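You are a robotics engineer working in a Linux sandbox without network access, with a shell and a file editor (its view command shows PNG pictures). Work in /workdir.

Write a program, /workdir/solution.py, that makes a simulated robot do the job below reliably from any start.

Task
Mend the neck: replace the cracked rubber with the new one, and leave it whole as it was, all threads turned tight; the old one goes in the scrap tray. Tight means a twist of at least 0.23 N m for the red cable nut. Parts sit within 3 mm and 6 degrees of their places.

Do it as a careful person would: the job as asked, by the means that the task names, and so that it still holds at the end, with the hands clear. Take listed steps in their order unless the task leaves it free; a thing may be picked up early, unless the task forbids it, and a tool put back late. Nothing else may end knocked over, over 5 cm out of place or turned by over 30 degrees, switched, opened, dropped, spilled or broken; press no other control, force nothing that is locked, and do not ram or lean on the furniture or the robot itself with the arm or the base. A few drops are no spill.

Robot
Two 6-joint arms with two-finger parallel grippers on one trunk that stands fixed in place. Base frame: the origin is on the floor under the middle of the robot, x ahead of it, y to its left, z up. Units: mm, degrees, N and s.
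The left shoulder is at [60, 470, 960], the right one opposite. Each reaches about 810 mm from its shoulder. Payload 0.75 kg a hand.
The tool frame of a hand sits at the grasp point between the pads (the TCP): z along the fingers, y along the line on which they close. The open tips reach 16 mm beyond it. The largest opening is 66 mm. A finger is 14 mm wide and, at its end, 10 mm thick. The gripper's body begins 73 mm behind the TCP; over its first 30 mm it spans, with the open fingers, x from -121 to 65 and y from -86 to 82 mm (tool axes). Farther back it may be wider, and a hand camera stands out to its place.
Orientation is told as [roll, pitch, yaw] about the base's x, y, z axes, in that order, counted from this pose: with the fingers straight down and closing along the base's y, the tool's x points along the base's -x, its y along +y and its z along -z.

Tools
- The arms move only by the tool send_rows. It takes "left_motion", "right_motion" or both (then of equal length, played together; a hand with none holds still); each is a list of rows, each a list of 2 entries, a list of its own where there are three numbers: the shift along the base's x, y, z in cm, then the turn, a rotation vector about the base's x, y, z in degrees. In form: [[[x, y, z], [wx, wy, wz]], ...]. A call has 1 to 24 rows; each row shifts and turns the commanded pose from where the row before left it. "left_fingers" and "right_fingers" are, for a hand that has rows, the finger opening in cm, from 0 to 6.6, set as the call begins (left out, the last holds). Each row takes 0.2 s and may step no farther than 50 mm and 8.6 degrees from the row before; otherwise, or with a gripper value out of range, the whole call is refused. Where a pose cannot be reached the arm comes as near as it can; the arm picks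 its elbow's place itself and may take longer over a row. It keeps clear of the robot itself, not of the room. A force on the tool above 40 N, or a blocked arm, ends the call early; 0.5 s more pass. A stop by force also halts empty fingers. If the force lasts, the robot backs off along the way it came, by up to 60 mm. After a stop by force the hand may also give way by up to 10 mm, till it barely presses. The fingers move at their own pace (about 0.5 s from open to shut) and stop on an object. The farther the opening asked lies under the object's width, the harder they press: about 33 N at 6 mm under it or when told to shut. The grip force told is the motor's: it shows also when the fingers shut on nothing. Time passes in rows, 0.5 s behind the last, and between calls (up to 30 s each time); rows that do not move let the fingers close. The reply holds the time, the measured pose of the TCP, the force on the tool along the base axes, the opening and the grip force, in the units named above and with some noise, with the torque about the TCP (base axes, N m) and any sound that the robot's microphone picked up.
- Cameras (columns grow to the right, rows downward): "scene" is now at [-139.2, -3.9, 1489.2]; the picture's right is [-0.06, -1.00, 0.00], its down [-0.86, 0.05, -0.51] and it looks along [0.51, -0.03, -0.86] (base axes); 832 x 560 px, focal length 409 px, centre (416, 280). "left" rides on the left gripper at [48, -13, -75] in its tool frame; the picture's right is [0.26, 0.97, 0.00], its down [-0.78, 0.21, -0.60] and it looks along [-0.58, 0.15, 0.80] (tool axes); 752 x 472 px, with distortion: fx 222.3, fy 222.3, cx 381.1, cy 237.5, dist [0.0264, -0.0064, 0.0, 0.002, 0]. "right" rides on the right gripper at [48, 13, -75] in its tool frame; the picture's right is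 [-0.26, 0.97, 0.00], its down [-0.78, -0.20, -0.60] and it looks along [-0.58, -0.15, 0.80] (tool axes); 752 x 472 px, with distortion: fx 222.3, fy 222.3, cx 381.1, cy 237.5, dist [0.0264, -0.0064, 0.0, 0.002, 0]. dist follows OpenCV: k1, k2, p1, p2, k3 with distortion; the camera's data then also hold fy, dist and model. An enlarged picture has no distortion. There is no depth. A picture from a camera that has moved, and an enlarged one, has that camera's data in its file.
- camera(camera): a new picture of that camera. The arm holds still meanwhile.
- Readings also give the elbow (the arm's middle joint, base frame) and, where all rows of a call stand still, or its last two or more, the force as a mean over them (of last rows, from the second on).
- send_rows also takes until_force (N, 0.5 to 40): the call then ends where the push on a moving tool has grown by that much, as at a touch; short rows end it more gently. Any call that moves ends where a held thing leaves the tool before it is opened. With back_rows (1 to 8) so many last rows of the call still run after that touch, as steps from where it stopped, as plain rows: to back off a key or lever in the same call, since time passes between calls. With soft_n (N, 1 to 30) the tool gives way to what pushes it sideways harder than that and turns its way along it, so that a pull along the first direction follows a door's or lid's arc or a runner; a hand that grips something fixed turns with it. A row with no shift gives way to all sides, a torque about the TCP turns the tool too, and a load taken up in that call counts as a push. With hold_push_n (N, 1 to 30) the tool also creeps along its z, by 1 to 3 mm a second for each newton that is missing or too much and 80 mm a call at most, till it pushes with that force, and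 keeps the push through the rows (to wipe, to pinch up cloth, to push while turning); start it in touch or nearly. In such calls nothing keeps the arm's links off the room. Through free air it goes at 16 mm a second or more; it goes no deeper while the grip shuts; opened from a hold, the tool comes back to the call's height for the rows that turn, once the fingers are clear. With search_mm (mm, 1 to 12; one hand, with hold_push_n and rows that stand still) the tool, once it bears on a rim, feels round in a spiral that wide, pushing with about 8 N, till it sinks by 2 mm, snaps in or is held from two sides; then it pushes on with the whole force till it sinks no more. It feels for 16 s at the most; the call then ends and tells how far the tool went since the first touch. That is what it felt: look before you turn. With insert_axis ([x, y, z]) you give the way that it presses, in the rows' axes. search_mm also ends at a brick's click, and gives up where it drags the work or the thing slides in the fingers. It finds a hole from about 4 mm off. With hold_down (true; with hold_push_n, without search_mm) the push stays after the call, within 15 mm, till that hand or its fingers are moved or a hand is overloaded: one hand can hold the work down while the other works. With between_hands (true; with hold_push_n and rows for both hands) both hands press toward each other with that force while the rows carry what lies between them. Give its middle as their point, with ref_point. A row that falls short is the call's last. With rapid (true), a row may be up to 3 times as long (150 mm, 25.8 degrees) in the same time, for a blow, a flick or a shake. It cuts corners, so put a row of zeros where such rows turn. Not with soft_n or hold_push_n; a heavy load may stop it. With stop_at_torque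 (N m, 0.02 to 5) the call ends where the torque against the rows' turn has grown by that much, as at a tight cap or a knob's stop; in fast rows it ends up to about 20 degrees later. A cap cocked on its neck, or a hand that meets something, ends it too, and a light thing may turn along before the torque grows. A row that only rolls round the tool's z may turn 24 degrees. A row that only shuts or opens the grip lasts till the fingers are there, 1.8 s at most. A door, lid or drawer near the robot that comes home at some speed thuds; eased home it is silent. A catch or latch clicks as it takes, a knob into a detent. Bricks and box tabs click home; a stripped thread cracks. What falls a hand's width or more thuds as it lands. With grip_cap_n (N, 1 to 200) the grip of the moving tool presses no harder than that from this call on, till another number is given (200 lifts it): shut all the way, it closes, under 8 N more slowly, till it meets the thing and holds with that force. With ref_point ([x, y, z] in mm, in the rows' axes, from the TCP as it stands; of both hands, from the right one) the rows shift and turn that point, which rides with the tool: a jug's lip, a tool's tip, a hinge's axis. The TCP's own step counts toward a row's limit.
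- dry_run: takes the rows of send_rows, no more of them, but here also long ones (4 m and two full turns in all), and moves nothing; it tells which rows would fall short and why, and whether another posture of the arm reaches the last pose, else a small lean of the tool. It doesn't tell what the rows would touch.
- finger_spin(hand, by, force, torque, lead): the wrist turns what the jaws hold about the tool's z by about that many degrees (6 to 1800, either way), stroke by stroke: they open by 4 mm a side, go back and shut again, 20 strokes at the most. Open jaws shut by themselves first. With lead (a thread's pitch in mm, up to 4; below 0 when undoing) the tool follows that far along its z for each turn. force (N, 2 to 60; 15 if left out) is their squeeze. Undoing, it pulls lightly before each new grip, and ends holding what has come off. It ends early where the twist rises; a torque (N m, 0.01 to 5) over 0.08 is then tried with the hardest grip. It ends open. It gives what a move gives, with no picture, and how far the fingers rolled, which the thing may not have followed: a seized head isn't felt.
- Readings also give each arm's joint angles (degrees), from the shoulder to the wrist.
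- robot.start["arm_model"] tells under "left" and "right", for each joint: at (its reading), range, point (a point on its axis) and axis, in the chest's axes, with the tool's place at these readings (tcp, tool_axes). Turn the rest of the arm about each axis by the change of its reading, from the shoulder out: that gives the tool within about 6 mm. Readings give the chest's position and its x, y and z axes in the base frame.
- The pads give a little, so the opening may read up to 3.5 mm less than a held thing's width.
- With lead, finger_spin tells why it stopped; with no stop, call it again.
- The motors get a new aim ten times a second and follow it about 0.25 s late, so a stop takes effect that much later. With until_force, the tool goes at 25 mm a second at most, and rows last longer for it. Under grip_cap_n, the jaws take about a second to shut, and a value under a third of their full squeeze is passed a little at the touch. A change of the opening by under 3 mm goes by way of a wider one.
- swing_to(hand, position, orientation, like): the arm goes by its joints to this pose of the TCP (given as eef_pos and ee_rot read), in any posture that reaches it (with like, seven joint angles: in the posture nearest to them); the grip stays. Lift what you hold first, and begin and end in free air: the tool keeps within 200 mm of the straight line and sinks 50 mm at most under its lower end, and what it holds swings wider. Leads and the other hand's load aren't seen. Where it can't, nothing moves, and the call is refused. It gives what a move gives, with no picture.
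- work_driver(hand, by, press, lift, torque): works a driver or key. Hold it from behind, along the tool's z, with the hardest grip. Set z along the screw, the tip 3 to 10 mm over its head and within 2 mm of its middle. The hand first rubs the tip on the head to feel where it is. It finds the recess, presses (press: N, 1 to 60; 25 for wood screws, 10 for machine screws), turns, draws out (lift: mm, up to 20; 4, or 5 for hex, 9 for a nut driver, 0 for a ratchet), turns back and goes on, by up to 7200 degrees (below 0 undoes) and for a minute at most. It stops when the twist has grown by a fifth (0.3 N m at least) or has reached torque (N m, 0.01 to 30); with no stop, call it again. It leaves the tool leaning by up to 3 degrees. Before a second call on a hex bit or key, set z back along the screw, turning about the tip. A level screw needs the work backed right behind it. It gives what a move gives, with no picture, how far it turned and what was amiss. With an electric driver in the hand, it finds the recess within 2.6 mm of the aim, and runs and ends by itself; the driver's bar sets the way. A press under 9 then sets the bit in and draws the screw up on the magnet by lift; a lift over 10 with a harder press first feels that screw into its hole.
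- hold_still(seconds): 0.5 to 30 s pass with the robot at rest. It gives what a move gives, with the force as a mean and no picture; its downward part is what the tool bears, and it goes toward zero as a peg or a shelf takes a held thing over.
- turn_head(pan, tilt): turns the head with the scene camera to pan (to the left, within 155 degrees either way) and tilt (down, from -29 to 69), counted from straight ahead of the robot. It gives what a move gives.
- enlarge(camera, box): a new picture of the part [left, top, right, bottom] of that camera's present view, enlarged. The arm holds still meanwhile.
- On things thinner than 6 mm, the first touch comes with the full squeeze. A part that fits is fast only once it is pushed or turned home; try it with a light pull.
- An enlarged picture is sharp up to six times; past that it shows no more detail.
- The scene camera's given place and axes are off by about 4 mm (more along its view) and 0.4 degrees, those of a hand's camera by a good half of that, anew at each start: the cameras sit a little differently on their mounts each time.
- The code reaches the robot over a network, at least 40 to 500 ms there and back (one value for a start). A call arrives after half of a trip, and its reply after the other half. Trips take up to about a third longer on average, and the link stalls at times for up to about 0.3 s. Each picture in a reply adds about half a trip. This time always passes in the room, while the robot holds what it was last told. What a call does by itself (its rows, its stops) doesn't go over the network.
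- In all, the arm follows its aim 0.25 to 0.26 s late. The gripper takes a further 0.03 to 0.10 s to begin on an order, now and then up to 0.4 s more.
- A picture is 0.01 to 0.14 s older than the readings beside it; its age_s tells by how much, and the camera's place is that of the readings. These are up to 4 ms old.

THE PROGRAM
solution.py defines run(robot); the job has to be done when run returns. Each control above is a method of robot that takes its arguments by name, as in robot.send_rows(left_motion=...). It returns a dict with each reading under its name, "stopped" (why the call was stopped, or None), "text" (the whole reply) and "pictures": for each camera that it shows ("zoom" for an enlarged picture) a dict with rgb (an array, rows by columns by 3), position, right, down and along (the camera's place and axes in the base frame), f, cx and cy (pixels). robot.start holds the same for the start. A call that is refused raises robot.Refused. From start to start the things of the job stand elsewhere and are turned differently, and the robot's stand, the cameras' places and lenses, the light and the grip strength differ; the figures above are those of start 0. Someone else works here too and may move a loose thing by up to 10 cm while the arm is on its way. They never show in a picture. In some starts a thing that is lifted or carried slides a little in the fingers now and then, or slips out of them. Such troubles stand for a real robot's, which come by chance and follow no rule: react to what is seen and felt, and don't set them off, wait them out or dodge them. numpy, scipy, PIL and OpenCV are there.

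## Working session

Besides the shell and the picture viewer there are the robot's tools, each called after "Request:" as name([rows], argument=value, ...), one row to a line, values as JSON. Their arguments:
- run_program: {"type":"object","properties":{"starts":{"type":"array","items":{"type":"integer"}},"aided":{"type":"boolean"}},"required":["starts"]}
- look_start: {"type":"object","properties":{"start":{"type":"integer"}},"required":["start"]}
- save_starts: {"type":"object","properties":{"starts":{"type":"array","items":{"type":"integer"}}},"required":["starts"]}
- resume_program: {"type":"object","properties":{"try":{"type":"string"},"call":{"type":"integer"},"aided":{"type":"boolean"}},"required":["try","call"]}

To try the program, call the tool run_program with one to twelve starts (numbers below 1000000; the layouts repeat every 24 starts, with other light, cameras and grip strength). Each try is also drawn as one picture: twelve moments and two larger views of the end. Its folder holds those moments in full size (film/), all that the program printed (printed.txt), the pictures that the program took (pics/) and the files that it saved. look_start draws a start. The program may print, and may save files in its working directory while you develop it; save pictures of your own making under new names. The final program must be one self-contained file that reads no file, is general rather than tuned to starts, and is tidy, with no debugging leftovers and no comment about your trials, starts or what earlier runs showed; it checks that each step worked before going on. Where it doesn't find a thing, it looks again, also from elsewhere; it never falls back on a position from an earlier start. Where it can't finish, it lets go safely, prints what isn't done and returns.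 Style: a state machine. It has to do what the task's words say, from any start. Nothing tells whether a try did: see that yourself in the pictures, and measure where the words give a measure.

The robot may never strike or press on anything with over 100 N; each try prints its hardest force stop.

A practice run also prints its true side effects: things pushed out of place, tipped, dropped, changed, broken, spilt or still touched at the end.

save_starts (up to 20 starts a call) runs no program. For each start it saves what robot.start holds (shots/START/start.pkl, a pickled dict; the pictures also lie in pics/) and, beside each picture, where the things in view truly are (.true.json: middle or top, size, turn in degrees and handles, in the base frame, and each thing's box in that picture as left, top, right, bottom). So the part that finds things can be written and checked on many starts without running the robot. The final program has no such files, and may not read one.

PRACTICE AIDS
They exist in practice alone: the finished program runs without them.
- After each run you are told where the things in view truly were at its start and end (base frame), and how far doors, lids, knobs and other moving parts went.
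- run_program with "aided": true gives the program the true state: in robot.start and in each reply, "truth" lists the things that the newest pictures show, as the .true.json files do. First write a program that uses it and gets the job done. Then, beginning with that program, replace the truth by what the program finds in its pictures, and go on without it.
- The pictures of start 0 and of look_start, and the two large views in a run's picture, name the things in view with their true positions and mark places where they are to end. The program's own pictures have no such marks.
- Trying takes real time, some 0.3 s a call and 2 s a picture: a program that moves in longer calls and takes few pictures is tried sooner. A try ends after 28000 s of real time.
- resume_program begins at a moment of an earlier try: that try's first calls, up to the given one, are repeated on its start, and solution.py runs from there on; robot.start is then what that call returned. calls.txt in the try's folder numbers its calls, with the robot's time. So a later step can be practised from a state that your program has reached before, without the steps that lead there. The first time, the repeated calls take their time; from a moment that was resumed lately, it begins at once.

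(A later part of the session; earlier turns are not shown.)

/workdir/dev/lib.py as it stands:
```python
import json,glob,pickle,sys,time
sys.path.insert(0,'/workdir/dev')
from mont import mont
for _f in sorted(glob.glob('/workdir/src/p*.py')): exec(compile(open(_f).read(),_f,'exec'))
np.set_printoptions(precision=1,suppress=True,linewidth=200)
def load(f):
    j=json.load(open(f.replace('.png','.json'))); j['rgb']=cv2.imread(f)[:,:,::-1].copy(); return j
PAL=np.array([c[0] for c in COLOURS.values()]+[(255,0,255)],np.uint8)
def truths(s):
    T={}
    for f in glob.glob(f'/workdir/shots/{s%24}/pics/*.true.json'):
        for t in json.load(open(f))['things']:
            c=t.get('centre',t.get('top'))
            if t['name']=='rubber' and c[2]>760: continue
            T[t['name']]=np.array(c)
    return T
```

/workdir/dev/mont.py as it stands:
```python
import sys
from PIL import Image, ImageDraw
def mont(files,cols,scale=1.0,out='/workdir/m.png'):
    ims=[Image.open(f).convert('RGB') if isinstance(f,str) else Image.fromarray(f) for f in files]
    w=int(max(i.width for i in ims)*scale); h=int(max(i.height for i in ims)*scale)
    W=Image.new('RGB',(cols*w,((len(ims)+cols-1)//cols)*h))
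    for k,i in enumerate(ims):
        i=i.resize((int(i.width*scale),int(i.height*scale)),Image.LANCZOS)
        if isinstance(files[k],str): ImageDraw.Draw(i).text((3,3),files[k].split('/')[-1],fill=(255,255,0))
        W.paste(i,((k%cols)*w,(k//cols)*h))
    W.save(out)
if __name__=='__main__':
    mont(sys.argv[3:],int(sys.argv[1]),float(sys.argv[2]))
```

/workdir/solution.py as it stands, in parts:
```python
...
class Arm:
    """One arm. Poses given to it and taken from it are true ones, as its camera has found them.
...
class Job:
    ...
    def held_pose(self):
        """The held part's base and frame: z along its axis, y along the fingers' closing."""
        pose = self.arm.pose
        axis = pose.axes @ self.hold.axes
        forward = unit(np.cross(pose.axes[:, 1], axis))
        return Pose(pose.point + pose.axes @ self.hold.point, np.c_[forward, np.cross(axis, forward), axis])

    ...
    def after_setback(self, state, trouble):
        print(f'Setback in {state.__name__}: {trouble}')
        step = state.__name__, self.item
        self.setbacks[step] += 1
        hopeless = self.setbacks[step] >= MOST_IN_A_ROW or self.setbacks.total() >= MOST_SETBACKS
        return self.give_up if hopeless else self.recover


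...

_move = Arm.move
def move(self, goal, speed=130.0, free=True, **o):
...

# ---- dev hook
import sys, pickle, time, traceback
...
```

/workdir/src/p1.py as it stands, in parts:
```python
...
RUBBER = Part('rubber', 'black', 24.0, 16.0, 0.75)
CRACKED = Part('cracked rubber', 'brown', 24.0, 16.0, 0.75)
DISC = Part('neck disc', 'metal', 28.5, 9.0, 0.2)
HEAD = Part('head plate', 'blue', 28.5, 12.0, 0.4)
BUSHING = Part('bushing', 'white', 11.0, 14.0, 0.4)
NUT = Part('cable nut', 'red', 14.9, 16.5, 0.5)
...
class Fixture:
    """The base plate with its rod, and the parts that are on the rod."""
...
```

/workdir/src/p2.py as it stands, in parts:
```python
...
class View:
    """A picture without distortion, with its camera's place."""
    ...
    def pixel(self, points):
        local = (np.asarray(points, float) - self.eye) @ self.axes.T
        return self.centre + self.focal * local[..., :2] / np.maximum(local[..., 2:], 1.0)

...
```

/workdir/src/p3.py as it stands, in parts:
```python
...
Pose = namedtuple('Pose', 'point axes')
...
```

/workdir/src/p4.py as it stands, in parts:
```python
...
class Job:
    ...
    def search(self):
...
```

View /workdir/m.png

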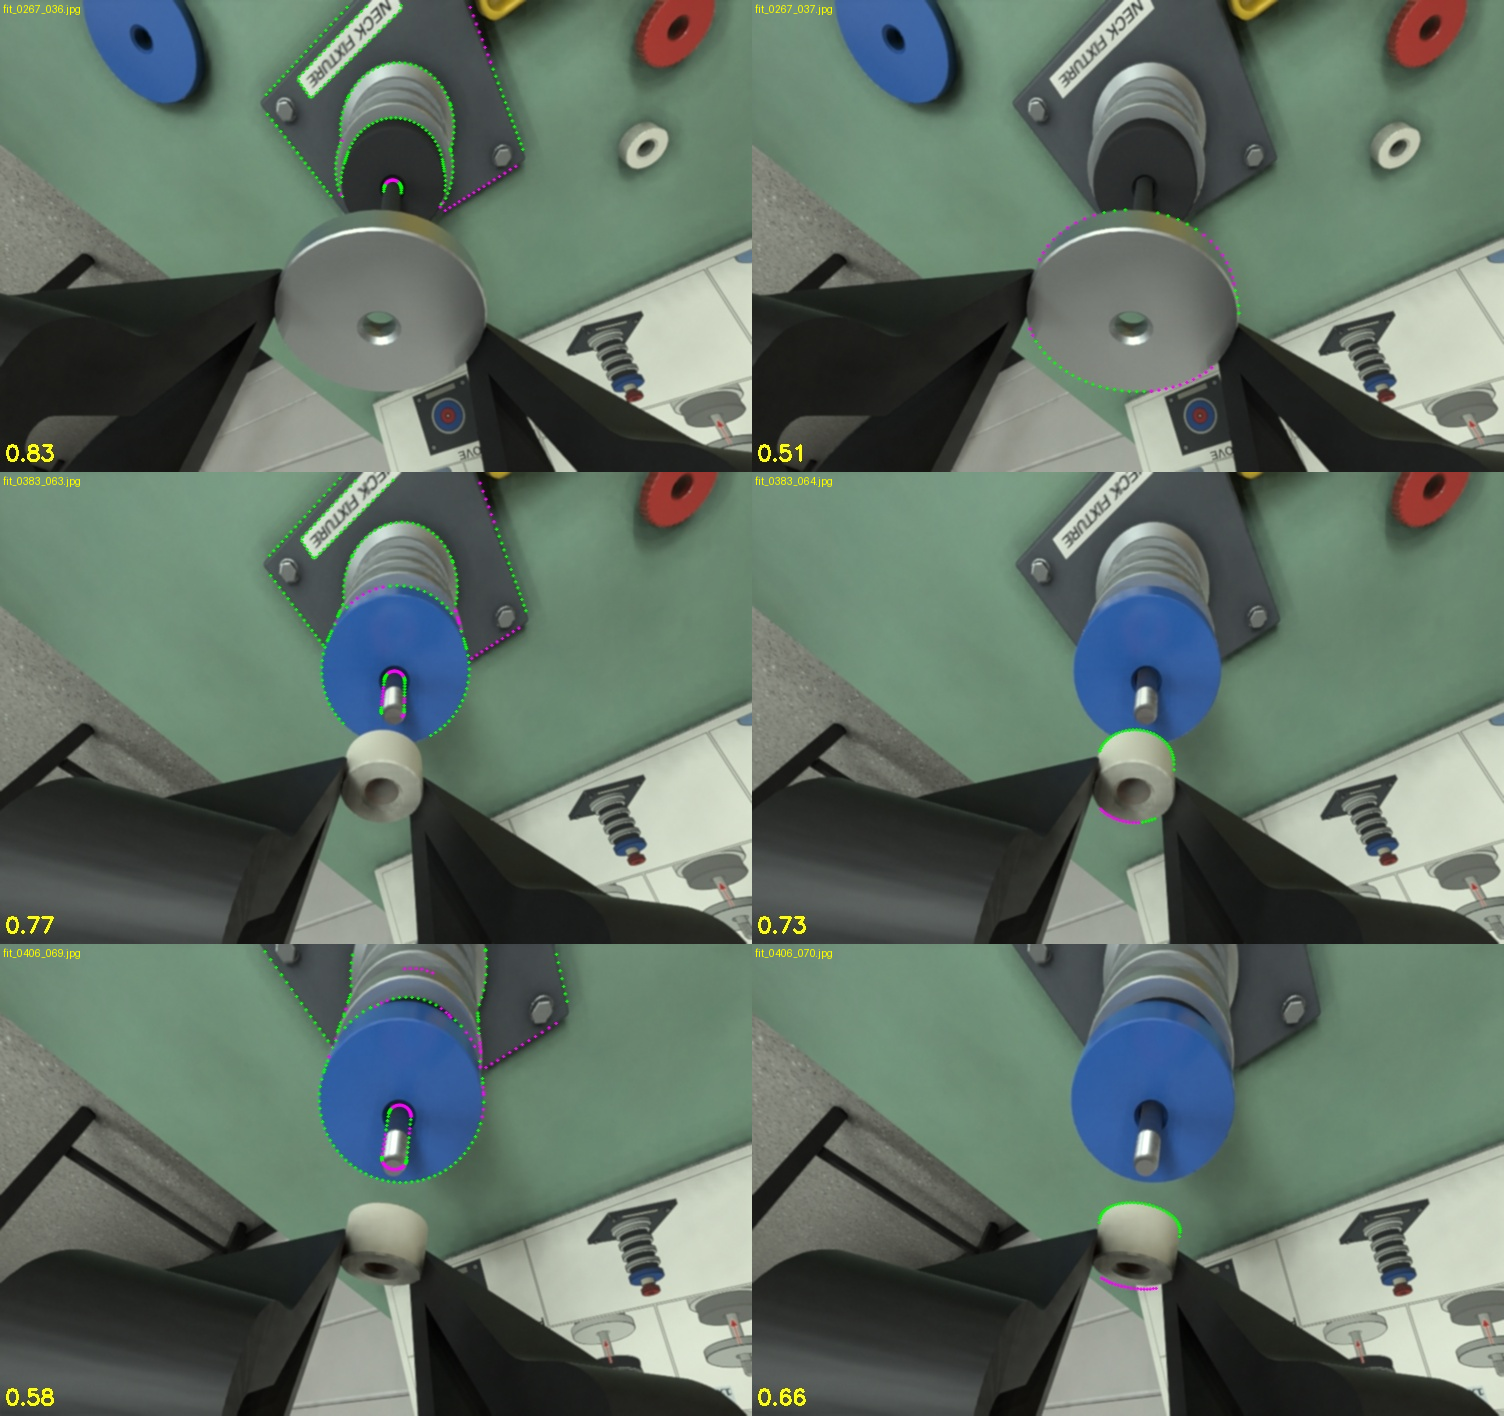

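```bash
cd /workdir && python3 - <<'E'
import pickle,numpy as np
L=pickle.load(open('runs/013_start3/log.pkl','rb'))
for i in list(range(445,462))+[683,684,685,686,687]:
    e=L[i]; kw=e['call'][1]; print(i,len(kw.get('left_motion',[])),kw.get('left_fingers'),e['left_eef_pos'],e['left_ee_rot'],e['left_joint angles'],e['left_wrist_force'],e['left_ft_torque'],e['left_opening'],e['left_grasp_force'])
for s in (3,4,7,13):
    L=pickle.load(open(f'runs/013_start{s}/log.pkl','rb'))
    print(s,max(e.get('left_grasp_force',0) for e in L),max(e.get('right_grasp_force',0) for e in L))
E
grep -m3 " neck " runs/013_start3/log.txt | cut -c1-110; grep -n "twists\|turn -\|pull\|short" runs/013_start4/log.txt | tail -12 | cut -c1-150; grep "lay \|fetch " runs/013_start*/log.txt | cut -c1-120; python3 dev/mont.py 2 1 runs/013_start7/pics/009_zoom.png runs/013_start3/pics/009_zoom.png runs/013_start13/pics/009_zoom.png $(ls runs/013_start3/fit_* | tail -1)
```

```text
445 2 None [485.7, 77.6, 907.2] [-1.2, -8.2, -101.6] [40.0, 50.1, 0.0, 40.2, 7.8, 86.8, -61.9] [5.6, -3.6, 3.7] [0.09, 0.3, 0.14] 28.2 32.7
446 2 None [485.5, 77.7, 907.3] [-1.2, -8.2, -102.0] [40.0, 50.2, 0.0, 40.1, 7.8, 87.0, -62.4] [-5.5, 5.0, -2.0] [-0.04, 0.01, 0.24] 28.1 33.1
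447 2 None [485.6, 77.8, 907.3] [-1.1, -8.2, -102.7] [40.0, 50.2, 0.0, 40.0, 7.8, 87.1, -63.0] [-4.8, 4.1, -1.4] [-0.01, -0.01, 0.24] 28.1 32.1
448 2 None [485.6, 77.9, 907.3] [-1.1, -8.2, -103.2] [40.0, 50.3, 0.0, 39.8, 7.8, 87.3, -63.6] [-4.6, 4.1, -2.6] [0.01, 0.01, 0.25] 28.1 33.1
449 2 None [485.7, 78.0, 907.3] [-1.1, -8.2, -103.7] [40.0, 50.3, 0.0, 39.8, 7.8, 87.3, -64.0] [-1.2, 0.7, -0.4] [0.02, 0.05, 0.25] 28.1 32.9
450 2 None [485.7, 78.0, 907.3] [-1.0, -8.2, -104.2] [40.0, 50.3, 0.0, 39.8, 7.8, 87.3, -64.6] [-1.2, 1.2, -0.2] [-0.02, -0.01, 0.3] 28.5 32.6
451 1 4.38 [484.7, 76.7, 907.7] [-0.8, -8.3, -106.0] [40.1, 50.3, 0.0, 39.7, 7.9, 87.3, -66.2] [-0.2, 0.0, -0.4] [-0.03, -0.06, 0.03] 43.7 0.1
452 11 None [484.1, 77.0, 909.3] [0.1, -7.0, 16.8] [45.0, 49.5, 0.0, 40.9, -6.2, 86.4, 61.9] [-0.7, 0.6, -0.4] [0.03, 0.1, 0.01] 43.7 0.0
453 1 0.0 [484.7, 75.6, 909.2] [-0.2, -7.2, 16.9] [45.0, 49.5, 0.0, 40.9, -6.2, 86.1, 62.0] [0.1, 0.2, 0.7] [0.05, -0.1, 0.0] 28.7 33.3
454 11 None [485.2, 75.1, 908.6] [-0.8, -8.6, -101.5] [40.2, 49.8, 0.0, 40.5, 7.9, 86.2, -61.7] [5.1, -5.2, 4.8] [0.09, 0.25, 0.09] 29.0 33.2
455 2 None [485.1, 75.1, 908.7] [-0.8, -8.6, -101.6] [40.2, 49.8, 0.0, 40.5, 7.9, 86.2, -61.8] [1.0, -1.7, -0.1] [-0.04, 0.19, 0.24] 29.0 33.1
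456 2 None [485.1, 75.2, 908.7] [-0.7, -8.6, -102.3] [40.2, 49.8, 0.0, 40.5, 7.9, 86.2, -62.5] [1.1, -0.5, -0.1] [-0.07, 0.11, 0.23] 28.9 32.2
457 2 None [485.1, 75.4, 908.6] [-0.6, -8.6, -103.0] [40.2, 49.8, 0.0, 40.5, 7.9, 86.3, -63.2] [0.3, -1.3, -0.3] [-0.04, 0.18, 0.28] 28.9 32.7
458 2 None [485.0, 75.6, 908.7] [-0.7, -8.6, -103.6] [40.1, 50.0, 0.0, 40.3, 7.9, 86.6, -63.8] [-3.1, 2.2, -1.3] [-0.07, -0.04, 0.19] 28.9 32.6
459 2 None [485.2, 75.9, 908.6] [-0.8, -8.5, -104.1] [40.1, 50.2, 0.0, 39.8, 8.0, 87.0, -64.3] [2.5, -1.4, -0.6] [0.01, 0.28, 0.21] 28.6 33.4
460 2 None [485.2, 75.9, 908.6] [-0.7, -8.5, -104.3] [40.1, 50.2, 0.0, 39.8, 8.0, 87.0, -64.5] [-0.9, 0.3, 0.2] [-0.12, 0.23, 0.24] 28.6 33.4
461 1 4.38 [484.7, 76.1, 908.7] [-0.6, -8.5, -105.9] [40.1, 50.2, 0.0, 39.7, 7.9, 87.1, -66.1] [-2.6, 2.5, -1.6] [-0.12, -0.06, 0.03] 43.3 0.1
683 2 None [485.5, 77.9, 908.4] [-1.2, -8.1, -104.5] [39.9, 50.8, 0.0, 38.6, 7.8, 88.2, -64.8] [-6.8, 5.9, -5.3] [-0.04, -0.11, 0.32] 28.7 33.2
684 1 4.38 [485.6, 75.7, 905.6] [-0.7, -8.4, -106.4] [40.1, 50.8, 0.0, 39.3, 7.9, 87.2, -66.6] [6.7, -4.4, 1.1] [0.06, 0.05, -0.04] 43.5 0.1
685 11 None [486.2, 75.4, 915.3] [-0.6, -7.3, 16.9] [44.9, 49.5, 0.0, 39.7, -6.2, 86.8, 61.8] [0.5, -1.2, 2.4] [0.1, 0.03, -0.01] 43.5 0.0
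686 1 0.0 [486.3, 75.9, 914.3] [-0.5, -7.3, 16.9] [44.9, 49.4, 0.0, 40.0, -6.2, 86.7, 61.8] [2.3, -2.3, 7.6] [0.28, 0.2, 0.02] 28.6 33.5
687 11 None [498.1, 62.1, 918.2] [-0.6, -12.9, -46.5] [42.4, 45.3, 0.0, 47.8, 1.6, 74.2, -4.5] [6.1, -6.6, -2.3] [-0.2, -0.14, 0.02] 0.1 25.9
3 33.8 33.3
4 33.9 0.2
7 0.2 33.7
13 33.7 33.3
12 t18 neck 0.87 shift [ 9.4  1.1 -1.8] change [ 9.4  1.1 -1.8] swing [ 0.3  1.8 -3.7] lead [0.01, -0.74, -0.6
18 t29 neck 0.93 shift [ 9.9  0.8 -0.4] change [ 9.9  0.8 -0.4] swing [ 0.  -1.2  1. ] lead [-0.01, -0.54, -0.
22 t34 neck 0.95 shift [ 9.5  1.  -0.5] change [-0.4  0.2 -0.1] swing [ 0.1 -1.2  0.9] lead [-0.0, -0.65, -0.4
327:353 t658 turn -90 892.27 [ 1.3 -0.9 -1.1] 0.04
328:357 t668 turn -90 891.65 [ 0.6 -1.6  0.8] 0.03
329:361 t676 turn -90 891.02 [ 1.1 -1.2 -1.4] 0.04
330:365 t686 turn -90 890.4 [ 0.9 -1.   2.9] 0.02
331:369 t694 turn -90 889.77 [ 0.7 -0.7 -0.4] 0.02
332:373 t703 turn -90 889.15 [ 1.4 -0.3 -1.1] 0.04
333:377 t712 turn -90 888.52 [ 0.6 -1.4  0.2] 0.04
334:383 t718 twists [0.01, 0.06, 0.01, 0.03, 0.02, 0.03]
335:387 t727 turn -90 888.5 [ 0.4 -1.7  0.4] 0.19
336:393 t734 twists [0.18, 0.19, 0.18, 0.14, 0.16, 0.19]
337:397 t743 turn -90 888.5 [ 5.1  4.  -0.3] 0.3
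338:399 t745 twists [0.38, 0.4]
runs/013_start13/log.txt:130 t246 lay cable nut [476. 164. 740.] 1.0 1.0
runs/013_start13/log.txt:145 t274 lay bushing [526. 144. 740.] 1.0 1.0
runs/013_start13/log.txt:160 t303 lay head plate [316. -66. 740.] 1.0 1.0
runs/013_start13/log.txt:176 t334 lay rubber [316.  44. 740.] 1.0 1.0
runs/013_start13/log.txt:191 t363 lay neck disc [546. 204. 740.] 1.0 1.0
runs/013_start13/log.txt:211 t407 fetch rubber [578.5 -43.5 740. ] right (28, 0)
runs/013_start13/log.txt:225 t437 lay rubber [ 376. -116.  740.] 1.0 0.54
runs/013_start13/log.txt:229 t449 fetch rubber [ 375.7 -114.7  740. ] right (17, -15)
runs/013_start13/log.txt:253 t493 fetch neck disc [545.2 203.6 740. ] left (12, 0)
runs/013_start13/log.txt:287 t556 lay neck disc [546. 204. 740.] 1.0 1.0
runs/013_start13/log.txt:291 t567 fetch neck disc [547.4 203.4 740. ] left (12, 0)
runs/013_start13/log.txt:310 t602 fetch rubber [316.9  43.4 740. ] left (12, 0)
runs/013_start13/log.txt:329 t637 fetch head plate [317.5 -66.1 740. ] left (12, 0)
runs/013_start13/log.txt:349 t671 fetch head plate [317.5 -70.5 740. ] left (12, 0)
runs/013_start13/log.txt:368 t709 fetch bushing [526.2 144.4 740. ] left (12, 0)
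runs/013_start13/log.txt:420 t790 lay bushing [316.  64. 740.] 1.0 1.0
runs/013_start3/log.txt:106 t203 lay cable nut [434. 216. 740.] 1.0 1.0
runs/013_start3/log.txt:122 t232 lay bushing [484. 226. 740.] 1.0 1.0
runs/013_start3/log.txt:139 t263 lay head plate [384. 176. 740.] 1.0 1.0
runs/013_start3/log.txt:154 t290 lay rubber [344. 106. 740.] 1.0 1.0
runs/013_start3/log.txt:170 t320 lay neck disc [354.  26. 740.] 1.0 1.0
runs/013_start3/log.txt:186 t350 lay cracked rubber [364. -54. 740.] 1.0 1.0
runs/013_start3/log.txt:190 t362 fetch cracked rubber [365.2 -55.  740. ] right (12, 0)
runs/013_start3/log.txt:207 t401 fetch rubber [372.5 257.5 740. ] left (12, 0)
runs/013_start3/log.txt:232 t449 fetch neck disc [355.   23.7 740. ] left (12, 0)
runs/013_start3/log.txt:251 t483 fetch rubber [343.3 106.1 740. ] left (12, 0)
runs/013_start3/log.txt:256 t490 fetch rubber [351.1  22.7 740. ] left (12, 0)
runs/013_start3/log.txt:277 t528 fetch head plate [384.7 175.5 740. ] left (12, 0)
runs/013_start3/log.txt:299 t565 fetch bushing [484.4 225.2 740. ] left (12, 0)
runs/013_start3/log.txt:322 t603 fetch cable nut [437.2 215.  740. ] left (8, 0)
runs/013_start4/log.txt:85 t162 lay cable nut [326.  34. 740.] 1.0 1.0
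runs/013_start4/log.txt:101 t190 lay bushing [326. 214. 740.] 1.0 1.0
runs/013_start4/log.txt:120 t223 lay head plate [376. 254. 740.] 1.0 1.0
runs/013_start4/log.txt:135 t251 lay rubber [456. 274. 740.] 1.0 1.0
runs/013_start4/log.txt:153 t284 lay neck disc [536. 244. 740.] 1.0 1.0
runs/013_start4/log.txt:174 t328 fetch rubber [555.5 155.5 740. ] left (17, -75)
runs/013_start4/log.txt:198 t375 fetch neck disc [538.8 241.8 740. ] left (12, 0)
runs/013_start4/log.txt:214 t403 lay neck disc [536. 244. 740.] 1.0 1.0
runs/013_start4/log.txt:218 t414 fetch neck disc [538.8 241.5 740. ] left (12, 0)
runs/013_start4/log.txt:238 t448 fetch rubber [457.2 273.6 740. ] left (12, 0)
runs/013_start4/log.txt:257 t483 fetch head plate [377.7 253.  740. ] left (12, 15)
runs/013_start4/log.txt:277 t518 fetch bushing [327.3 212.8 740. ] left (12, 0)
runs/013_start4/log.txt:300 t557 fetch cable nut [326.  34. 740.] left (0, 0)
runs/013_start7/log.txt:81 t158 lay cable nut [ 332. -184.  740.] 1.0 1.0
runs/013_start7/log.txt:96 t187 lay bushing [ 332. -234.  740.] 1.0 1.0Traceback (most recent call last):
  File "/workdir/dev/mont.py", line 13, in <module>
    mont(sys.argv[3:],int(sys.argv[1]),float(sys.argv[2]))
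    ~~~~^^^^^^^^^^^^^^^^^^^^^^^^^^^^^^^^^^^^^^^^^^^^^^^^^^
  File "/workdir/dev/mont.py", line 4, in mont
    ims=[Image.open(f).convert('RGB') if isinstance(f,str) else Image.fromarray(f) for f in files]
         ~~~~~~~~~~^^^
    fp = builtins.open(filename, "rb")
FileNotFoundError: [Errno 2] No such file or directory: 'runs/013_start7/pics/009_zoom.png'
```

View /workdir/m.png

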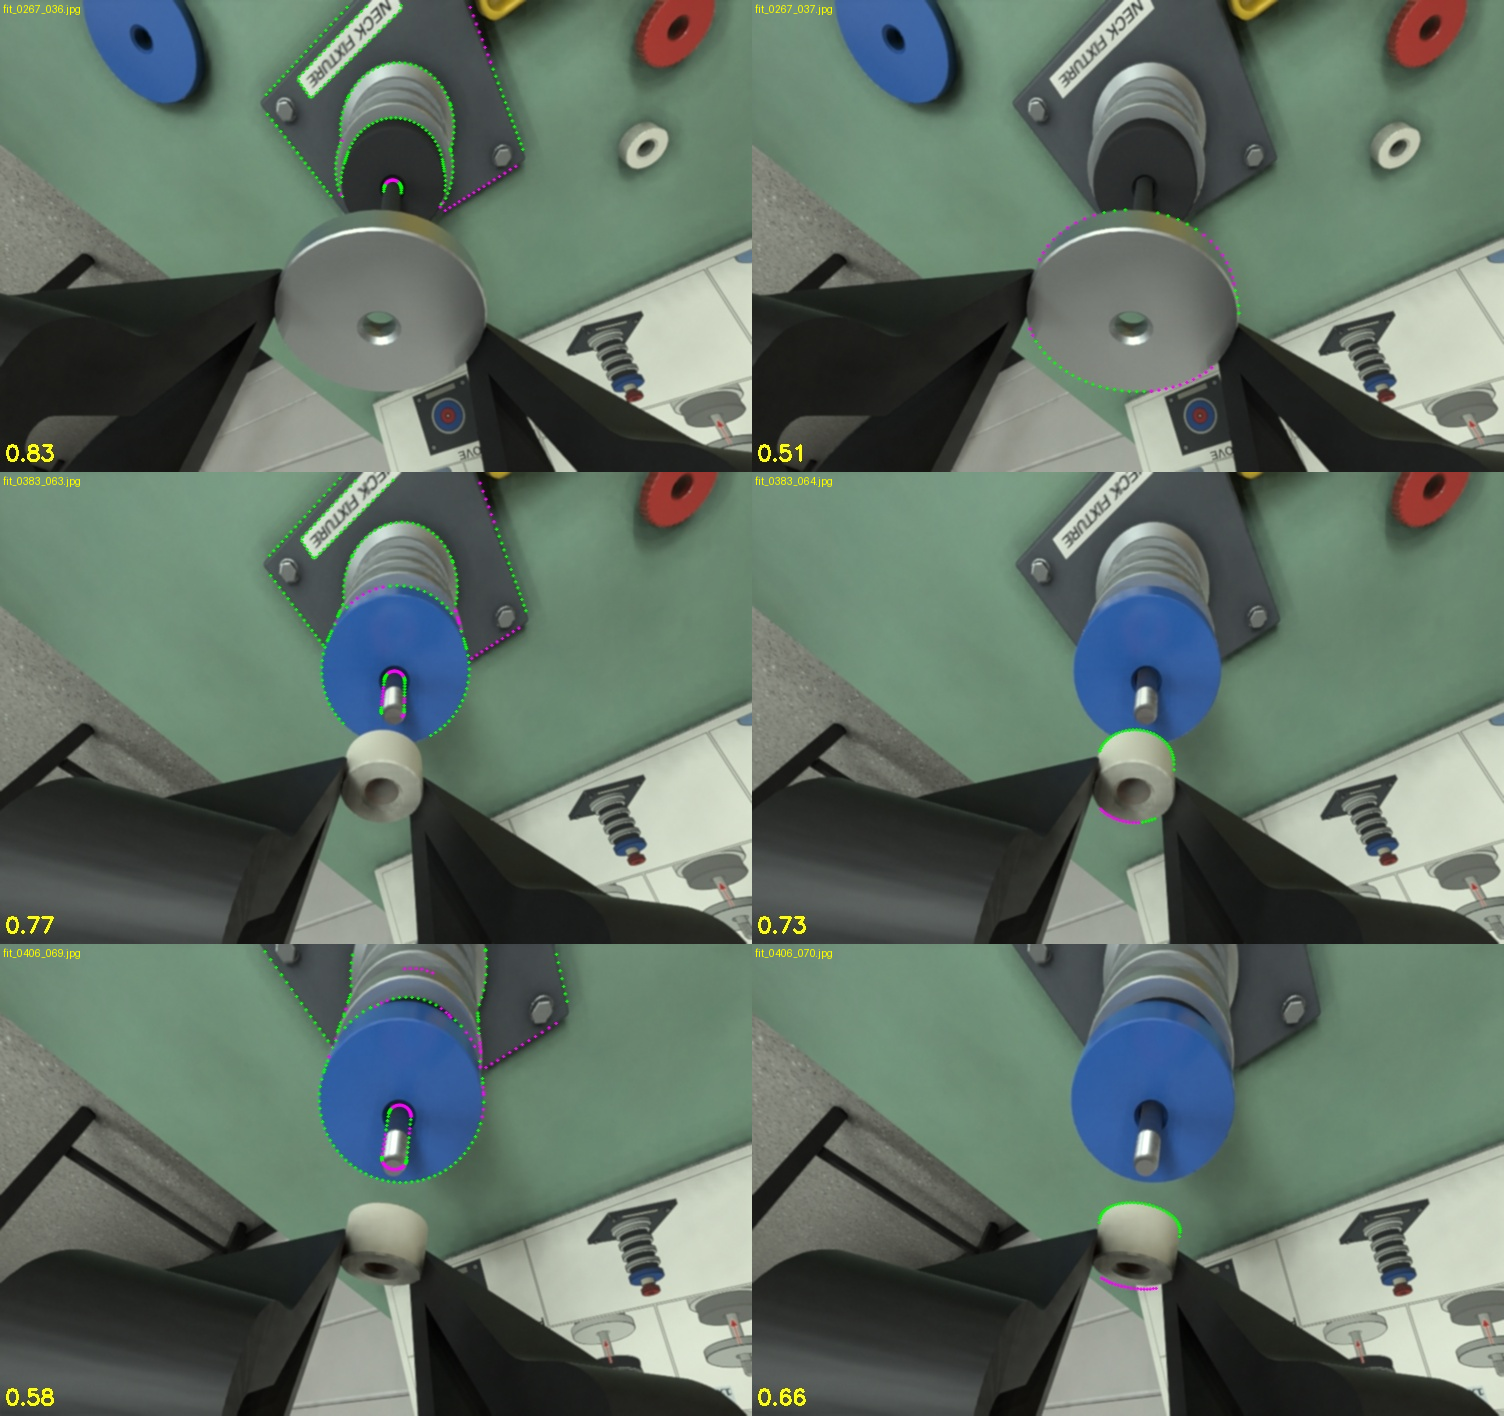

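```bash
cd /workdir && f() { ls runs/013_start$1/pics/*zoom.png | head -1; }; python3 dev/mont.py 2 0.7 $(f 7) $(f 3) $(f 13) runs/013_start7/pics/$(ls runs/013_start7/pics | grep "_scene.png" | tail -1)
```

```text
(no output)
```

View /workdir/m.png

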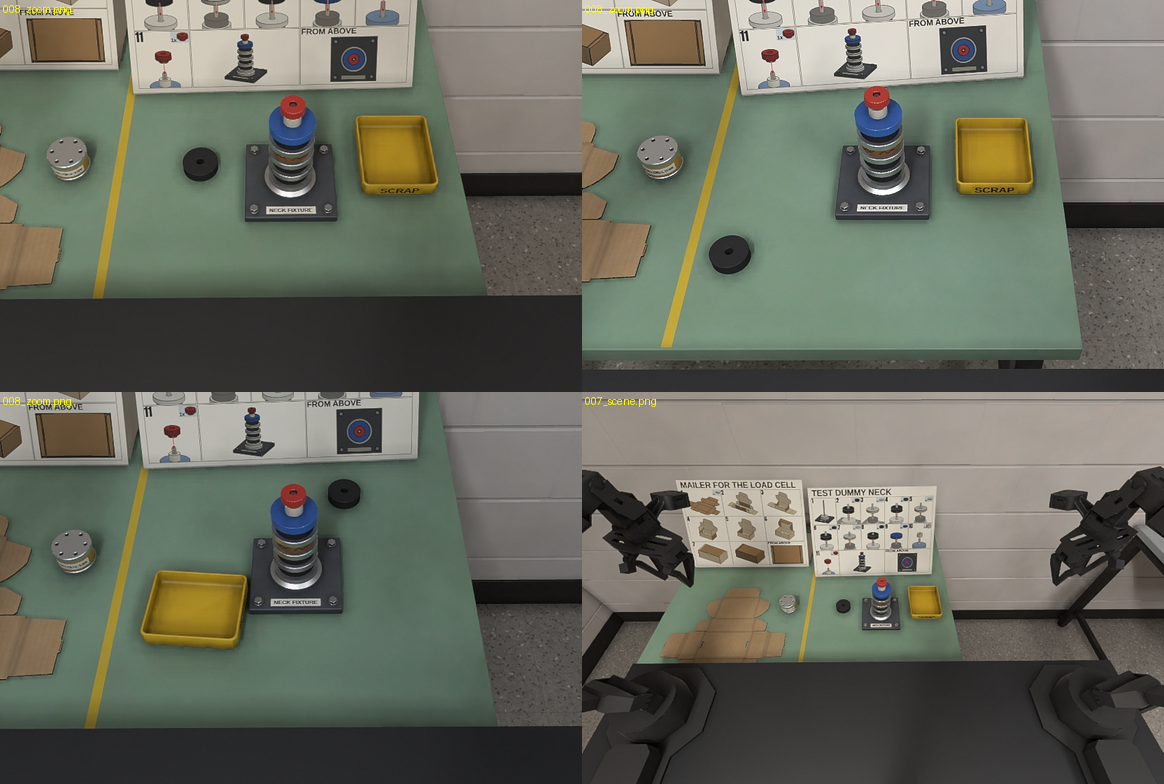

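```bash
cd /workdir && python3 - <<'E'
import pickle,numpy as np,re
for s,rng in ((3,list(range(420,500))+[560,565,680,700,810,1124,1438,1750]),(4,range(376,402))):
    L=pickle.load(open(f'runs/013_start{s}/log.pkl','rb'))
    print('sounds',[(i,l) for i,e in enumerate(L) for l in e.get('text','').split('\n') if re.search('sound|heard|thud|click|crack',l)][:10])
    out=[]
    for i in rng:
        e=L[i]; T=e.get('truth'); T=T['things'] if isinstance(T,dict) else T
        n=[t for t in T or [] if 'nut' in t['name']]
        kw=e['call'][1]
        if len(kw.get('left_motion',[]))==2 and i%3: continue
        out.append(f"{i}:{len(kw.get('left_motion',[]))} q6={e.get('left_joint angles',[0]*7)[6]} tz={e.get('left_ft_torque',[0,0,0])[2]} nut={n[0]['yaw'] if n else None}")
    print(s,' | '.join(out))
E
```

```text
sounds []
3 420:2 q6=-66.5 tz=0.04 nut=37.0 | 421:1 q6=-66.5 tz=-0.02 nut=37.0 | 422:11 q6=61.9 tz=-0.02 nut=37.0 | 423:1 q6=62.0 tz=0.01 nut=36.0 | 424:11 q6=-62.8 tz=0.03 nut=-84.0 | 426:2 q6=-63.1 tz=0.14 nut=-84.0 | 429:2 q6=-65.3 tz=0.08 nut=-86.0 | 431:1 q6=-66.5 tz=0.02 nut=-87.0 | 432:11 q6=61.8 tz=0.0 nut=-87.0 | 433:1 q6=61.8 tz=0.01 nut=-87.0 | 434:11 q6=-62.2 tz=0.07 nut=157.0 | 435:2 q6=-62.3 tz=0.1 nut=157.0 | 438:2 q6=-63.7 tz=0.13 nut=156.0 | 441:1 q6=-66.5 tz=0.0 nut=155.0 | 442:11 q6=61.9 tz=0.02 nut=155.0 | 443:1 q6=61.9 tz=0.06 nut=155.0 | 444:11 q6=-61.7 tz=0.17 nut=108.0 | 447:2 q6=-63.0 tz=0.24 nut=108.0 | 450:2 q6=-64.6 tz=0.3 nut=108.0 | 451:1 q6=-66.2 tz=0.03 nut=108.0 | 452:11 q6=61.9 tz=0.01 nut=108.0 | 453:1 q6=62.0 tz=0.0 nut=108.0 | 454:11 q6=-61.7 tz=0.09 nut=108.0 | 456:2 q6=-62.5 tz=0.23 nut=108.0 | 459:2 q6=-64.3 tz=0.21 nut=108.0 | 461:1 q6=-66.1 tz=0.03 nut=108.0 | 462:11 q6=62.0 tz=-0.01 nut=108.0 | 463:1 q6=62.0 tz=0.06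 nut=108.0 | 464:11 q6=-61.9 tz=0.12 nut=108.0 | 465:2 q6=-62.1 tz=0.26 nut=108.0 | 468:2 q6=-63.5 tz=0.25 nut=108.0 | 471:1 q6=-66.6 tz=0.01 nut=108.0 | 472:11 q6=61.9 tz=-0.02 nut=108.0 | 473:1 q6=62.1 tz=-0.06 nut=108.0 | 474:11 q6=-61.7 tz=0.09 nut=108.0 | 477:2 q6=-63.3 tz=0.22 nut=108.0 | 480:2 q6=-64.7 tz=0.24 nut=108.0 | 481:1 q6=-66.3 tz=0.0 nut=108.0 | 482:11 q6=62.0 tz=0.01 nut=108.0 | 483:1 q6=62.0 tz=-0.03 nut=108.0 | 484:11 q6=-61.5 tz=0.2 nut=108.0 | 486:2 q6=-62.7 tz=0.24 nut=108.0 | 489:2 q6=-64.4 tz=0.29 nut=108.0 | 491:1 q6=-66.4 tz=0.04 nut=108.0 | 492:11 q6=62.1 tz=-0.02 nut=108.0 | 493:1 q6=62.1 tz=0.0 nut=108.0 | 494:11 q6=-62.1 tz=0.15 nut=108.0 | 495:2 q6=-62.2 tz=0.19 nut=108.0 | 498:2 q6=-63.6 tz=0.27 nut=108.0 | 565:1 q6=26.8 tz=0.01 nut=108.0 | 700:4 q6=-0.7 tz=0.0 nut=111.0 | 810:1 q6=61.8 tz=0.02 nut=108.0
sounds []
4 376:1 q6=90.5 tz=0.01 nut=85.0 | 377:11 q6=-88.8 tz=0.04 nut=-95.0 | 378:2 q6=-89.0 tz=0.01 nut=-95.0 | 381:2 q6=-91.1 tz=0.03 nut=-97.0 | 384:1 q6=-92.1 tz=-0.01 nut=-98.0 | 385:12 q6=90.4 tz=-0.02 nut=-98.0 | 386:1 q6=90.4 tz=-0.05 nut=-98.0 | 387:11 q6=-87.7 tz=0.19 nut=84.0 | 390:2 q6=-89.5 tz=0.18 nut=83.0 | 393:2 q6=-91.1 tz=0.19 nut=81.0 | 394:1 q6=-91.3 tz=-0.02 nut=81.0 | 395:12 q6=90.6 tz=-0.02 nut=81.0 | 396:1 q6=90.5 tz=0.0 nut=81.0 | 397:11 q6=-86.5 tz=0.3 nut=41.0 | 399:2 q6=-87.2 tz=0.4 nut=41.0 | 400:1 q6=-89.8 tz=-0.02 nut=41.0 | 401:6 q6=-89.5 tz=0.01 nut=41.0
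```

```bash
cd /workdir && ls runs/011_start0 | head; python3 - <<'E'
import pickle,numpy as np,re,glob
f=glob.glob('runs/011_start0/*.pkl')[0]
L=pickle.load(open(f,'rb'))
out=[]
for i,e in enumerate(L):
    T=e.get('truth'); T=T['things'] if isinstance(T,dict) else T
    n=[t for t in T or [] if 'nut' in t['name']]
    if e.get('left_grasp_force',0)>10 and n: out.append(f"{i}:{e['left_joint angles'][6]:.0f} {e['left_ft_torque'][2]} n{n[0]['yaw']:.0f}")
print(' | '.join(out))
L=pickle.load(open('runs/012_start0/log.pkl','rb')); out=[]
for i,e in list(enumerate(L))[338:362]:
    T=e.get('truth'); T=T['things'] if isinstance(T,dict) else T
    n=[t for t in T or [] if 'nut' in t['name']]
    if e.get('left_grasp_force',0)>10 and n: out.append(f"{i}:{e['left_joint angles'][6]:.0f} {e['left_ft_torque'][2]} n{n[0]['yaw']:.0f}")
print(' | '.join(out))
E
```

```text
calls.txt
film
film.png
fit_0006_001.jpg
fit_0007_002.jpg
fit_0009_003.jpg
fit_0015_004.jpg
log.pkl
log.txt
pics
19:-91 -0.01 n-90 | 21:88 -0.07 n89 | 22:88 -0.03 n89 | 23:74 -0.01 n75 | 24:74 0.04 n75 | 25:59 0.04 n60 | 26:58 0.03 n60 | 27:44 0.06 n45 | 28:44 -0.01 n45 | 29:29 0.04 n30 | 30:28 0.03 n30 | 32:14 0.06 n15 | 33:14 0.05 n15 | 34:-1 0.07 n0 | 35:-1 0.06 n0 | 36:-16 0.07 n-15 | 37:-16 0.05 n-15 | 38:-31 0.07 n-30 | 39:-31 0.04 n-30 | 41:-37 0.07 n-36 | 42:-37 0.05 n-36 | 43:-42 0.14 n-41 | 44:-43 0.11 n-42 | 45:-49 0.14 n-48 | 46:-49 0.07 n-48 | 47:-55 0.13 n-54 | 48:-55 0.12 n-54 | 50:-61 0.14 n-59 | 51:-61 0.08 n-60 | 52:-66 0.1 n-65 | 53:-67 0.09 n-66 | 54:-73 0.14 n-71 | 55:-73 0.09 n-72 | 56:-78 0.18 n-77 | 57:-79 0.07 n-77 | 59:-85 0.16 n-83 | 60:-85 0.08 n-83 | 61:-91 0.15 n-89 | 62:-91 0.11 n-89 | 63:-97 0.16 n-95 | 64:-97 0.1 n-95 | 65:-102 0.17 n-100 | 66:-103 0.13 n-101 | 68:-108 0.18 n-106 |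 69:-109 0.15 n-107 | 70:-114 0.17 n-112 | 71:-114 0.15 n-112 | 72:-120 0.17 n-118 | 73:-121 0.12 n-119 | 74:-126 0.21 n-124 | 75:-127 0.14 n-125 | 77:-132 0.25 n-130 | 78:-133 0.16 n-130 | 79:-138 0.2 n-136 | 80:-139 0.15 n-136 | 81:-144 0.23 n-141 | 82:-145 0.16 n-142 | 83:-150 0.23 n-147 | 84:-150 0.16 n-147 | 86:-156 0.26 n-153 | 87:-157 0.19 n-154 | 88:-162 0.25 n-159 | 89:-163 0.21 n-159 | 90:-168 0.25 n-164 | 91:-168 0.19 n-165 | 94:-2 0.02 n-165 | 95:-6 0.27 n-169 | 96:-6 0.16 n-169 | 98:-12 0.26 n-174 | 99:-12 0.19 n-175 | 100:-17 0.27 n180 | 101:-18 0.17 n179 | 102:-23 0.26 n174 | 103:-24 0.21 n173 | 104:-29 0.28 n168 | 105:-30 0.2 n168 | 107:-35 0.34 n163 | 108:-35 0.33 n163 | 109:-40 0.43 n163 | 110:-41 0.4 n163 | 111:-48 0.29 n163 | 112:-48 0.23 n163 | 113:-54 0.2 n163 | 114:-54 0.19 n163 | 116:-59 0.41 n163 | 117:-59 0.36 n163 | 118:-65 0.36 n163 | 119:-65 0.32 n163 | 120:-72 0.27 n163 | 121:-72 0.24 n163 | 122:-77 0.36 n163 | 123:-77 0.34 n163 | 125:-82 0.51 n163 | 126:-83 0.42 n163 | 127:-89 0.33 n163 | 128:-90 0.32 n163 | 129:-96 0.19 n163 | 130:-96 0.16 n163 | 131:-101 0.36 n163 | 132:-102 0.27 n163 | 134:-107 0.41 n163 | 135:-107 0.43 n163 | 136:-114 0.3 n163 | 137:-114 0.28 n163 | 138:-120 0.26 n163 | 139:-120 0.25 n163 | 140:-124 0.46 n163 | 141:-125 0.44 n163
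338:89 -0.01 n84 | 339:-90 0.01 n-95 | 340:-90 0.08 n-96 | 341:-91 0.04 n-97 | 342:-92 0.05 n-97 | 343:-92 0.02 n-98 | 344:-93 0.06 n-98 | 345:-94 0.05 n-99 | 348:89 0.0 n-99 | 349:-89 0.19 n84 | 350:-90 0.16 n83 | 351:-90 0.18 n83 | 352:-91 0.2 n82 | 353:-92 0.17 n82 | 354:-92 0.22 n81 | 355:-93 0.23 n81 | 358:89 -0.01 n80 | 359:-88 0.42 n67 | 360:-88 0.46 n67 | 361:-88 0.47 n67
```

```bash
cd /workdir && cat > dev/replay.py <<'E'
"""Offline replay of a run with its own code: yields the in-hand views etc."""
import pickle,glob,json,cv2,numpy as np,sys,io,contextlib
class Done(BaseException): pass
class Fake:
    class Refused(Exception): pass
    def __init__(s,d,upto=None):
        s.L=pickle.load(open(d+'/log.pkl','rb')); s.i=0; s.upto=upto or len(s.L)-1
        s.files=[f for f in sorted(glob.glob(d+'/pics/*.png')) if not f.split('/')[-1].startswith('000_')]; s.k=0
        s.start=dict(s.L[0]); s.start['pictures']={c:dict(p,rgb=cv2.imread(f'{d}/pics/000_{c}.png')[:,:,::-1].copy()) for c,p in s.L[0]['pics'].items()}
    def __getattr__(s,name):
        def call(**kw):
            if s.i>=s.upto: raise Done()
            s.i+=1; e=dict(s.L[s.i]); assert e['call'][0]==name,(s.i,name,e['call'][0])
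            e['pictures']={}
            for c,p in e['pics'].items():
                e['pictures'][c]=dict(p,rgb=cv2.imread(s.files[s.k])[:,:,::-1].copy()); s.k+=1
            return e
        return call
def replay(d,patch=None,upto=None):
    src=open(d+'/solution.py').read(); src=src[:src.index('# ---- dev hook')]
    if '_move = Arm.move' in src: src=src[:src.index('_move = Arm.move')]
    G={'__name__':'sol'}; exec(compile(src,d,'exec'),G); r=Fake(d,upto)
    if patch: patch(G,r)
    try:
        with contextlib.redirect_stdout(io.StringIO()): G['run'](r)
    except Done: pass
    return G,r
E
cat > dev/grab_held.py <<'E'
import sys; sys.path.insert(0,'/workdir/dev')
from replay import *
import os
os.makedirs('held',exist_ok=True)
for d in sys.argv[1:]:
    out=[]
    def patch(G,r):
        old=G['Job'].sight_held
        def f(self,view):
            h=self.held_pose(); p=self.arm.pose
            out.append(dict(call=r.i,part=self.item.part.name,view=dict(view.__dict__,image=view.image.astype(np.float16)),held=tuple(h),pose=tuple(p),origin=self.fixture.origin,faxes=self.fixture.axes,parts=[x.name for x in self.fixture.parts],opening=self.arm.opening))
            return old(self,view)
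        G['Job'].sight_held=f
    try: replay(d,patch)
    except AssertionError as e: print('diverged',e)
    pickle.dump(out,open('held/'+d.strip('/').split('/')[-1]+'.pkl','wb')); print(d,len(out))
E
python3 dev/grab_held.py runs/012_start0 runs/013_start3 runs/013_start4 runs/013_start7 runs/013_start13; head -12 runs/013_start13/calls.txt | cut -c1-150
```

```text
runs/012_start0 11
diverged (109, 'swing_to', 'send_rows')
runs/013_start3 1
runs/013_start4 13
runs/013_start7 2
runs/013_start13 19
1 1.1 s swing_to
2 4.2 s send_rows
3 5.1 s swing_to
4 8.7 s send_rows
5 9.9 s turn_head
6 10.2 s camera
7 11.0 s enlarge
8 12.8 s send_rows
9 13.8 s swing_to
10 18.7 s send_rows
11 19.0 s enlarge
12 19.4 s enlarge
```

```bash
cd /workdir && cat > dev/heldlib.py <<'E'
exec(open('/workdir/dev/lib.py').read())
PARTS={p.name:p for p in (RUBBER,CRACKED,DISC,HEAD,BUSHING,NUT)}
def helds(pattern='*'):
    for f in sorted(glob.glob(f'/workdir/held/{pattern}.pkl')):
        for e in pickle.load(open(f,'rb')):
            v=View.__new__(View); v.__dict__.update(e['view']); v.image=v.image.astype(np.float32)
            fx=Fixture(e['origin'],0,[PARTS[n] for n in e['parts']]); fx.axes=e['faxes']
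            yield f.split('/')[-1][:-4]+':%d'%e['call'],v,PARTS[e['part']],Pose(*e['held']),Pose(*e['pose']),fx
def crop(v,part,held,size=330,pts=None,text=''):
    c=v.pixel(held.point+part.height/2*held.axes[:,2]); half=part.radius*4.3+14; k=size/(2*half)
    M=np.float32([[k,0,size/2-k*c[0]],[0,k,size/2-k*c[1]]])
    im=cv2.warpAffine(np.clip((v.image/255)**0.8*255,0,255).astype(np.uint8),M,(size,size),flags=cv2.INTER_CUBIC)
    for p,col in pts or []:
        for q in v.pixel(p)@M[:,:2].T+M[:,2]: cv2.circle(im,(int(q[0]*16),int(q[1]*16)),14,col,-1,cv2.LINE_AA,4)
    for j,t in enumerate(text.split('\n')): cv2.putText(im,t,(3,12+13*j),0,0.4,(255,255,0),1)
    return im
E
python3 - <<'E'
exec(open('/workdir/dev/heldlib.py').read())
ims=[];cnt={}
for n,v,part,held,pose,fx in helds():
    cnt[part]=cnt.get(part,0)+1
    if part in(DISC,BUSHING) and cnt[part] in (1,2,4,6) or (cnt[part]==2): ims.append(crop(v,part,held,360,text=n))
mont(ims[:12],4,1)
E
```

```text
(no output)
```

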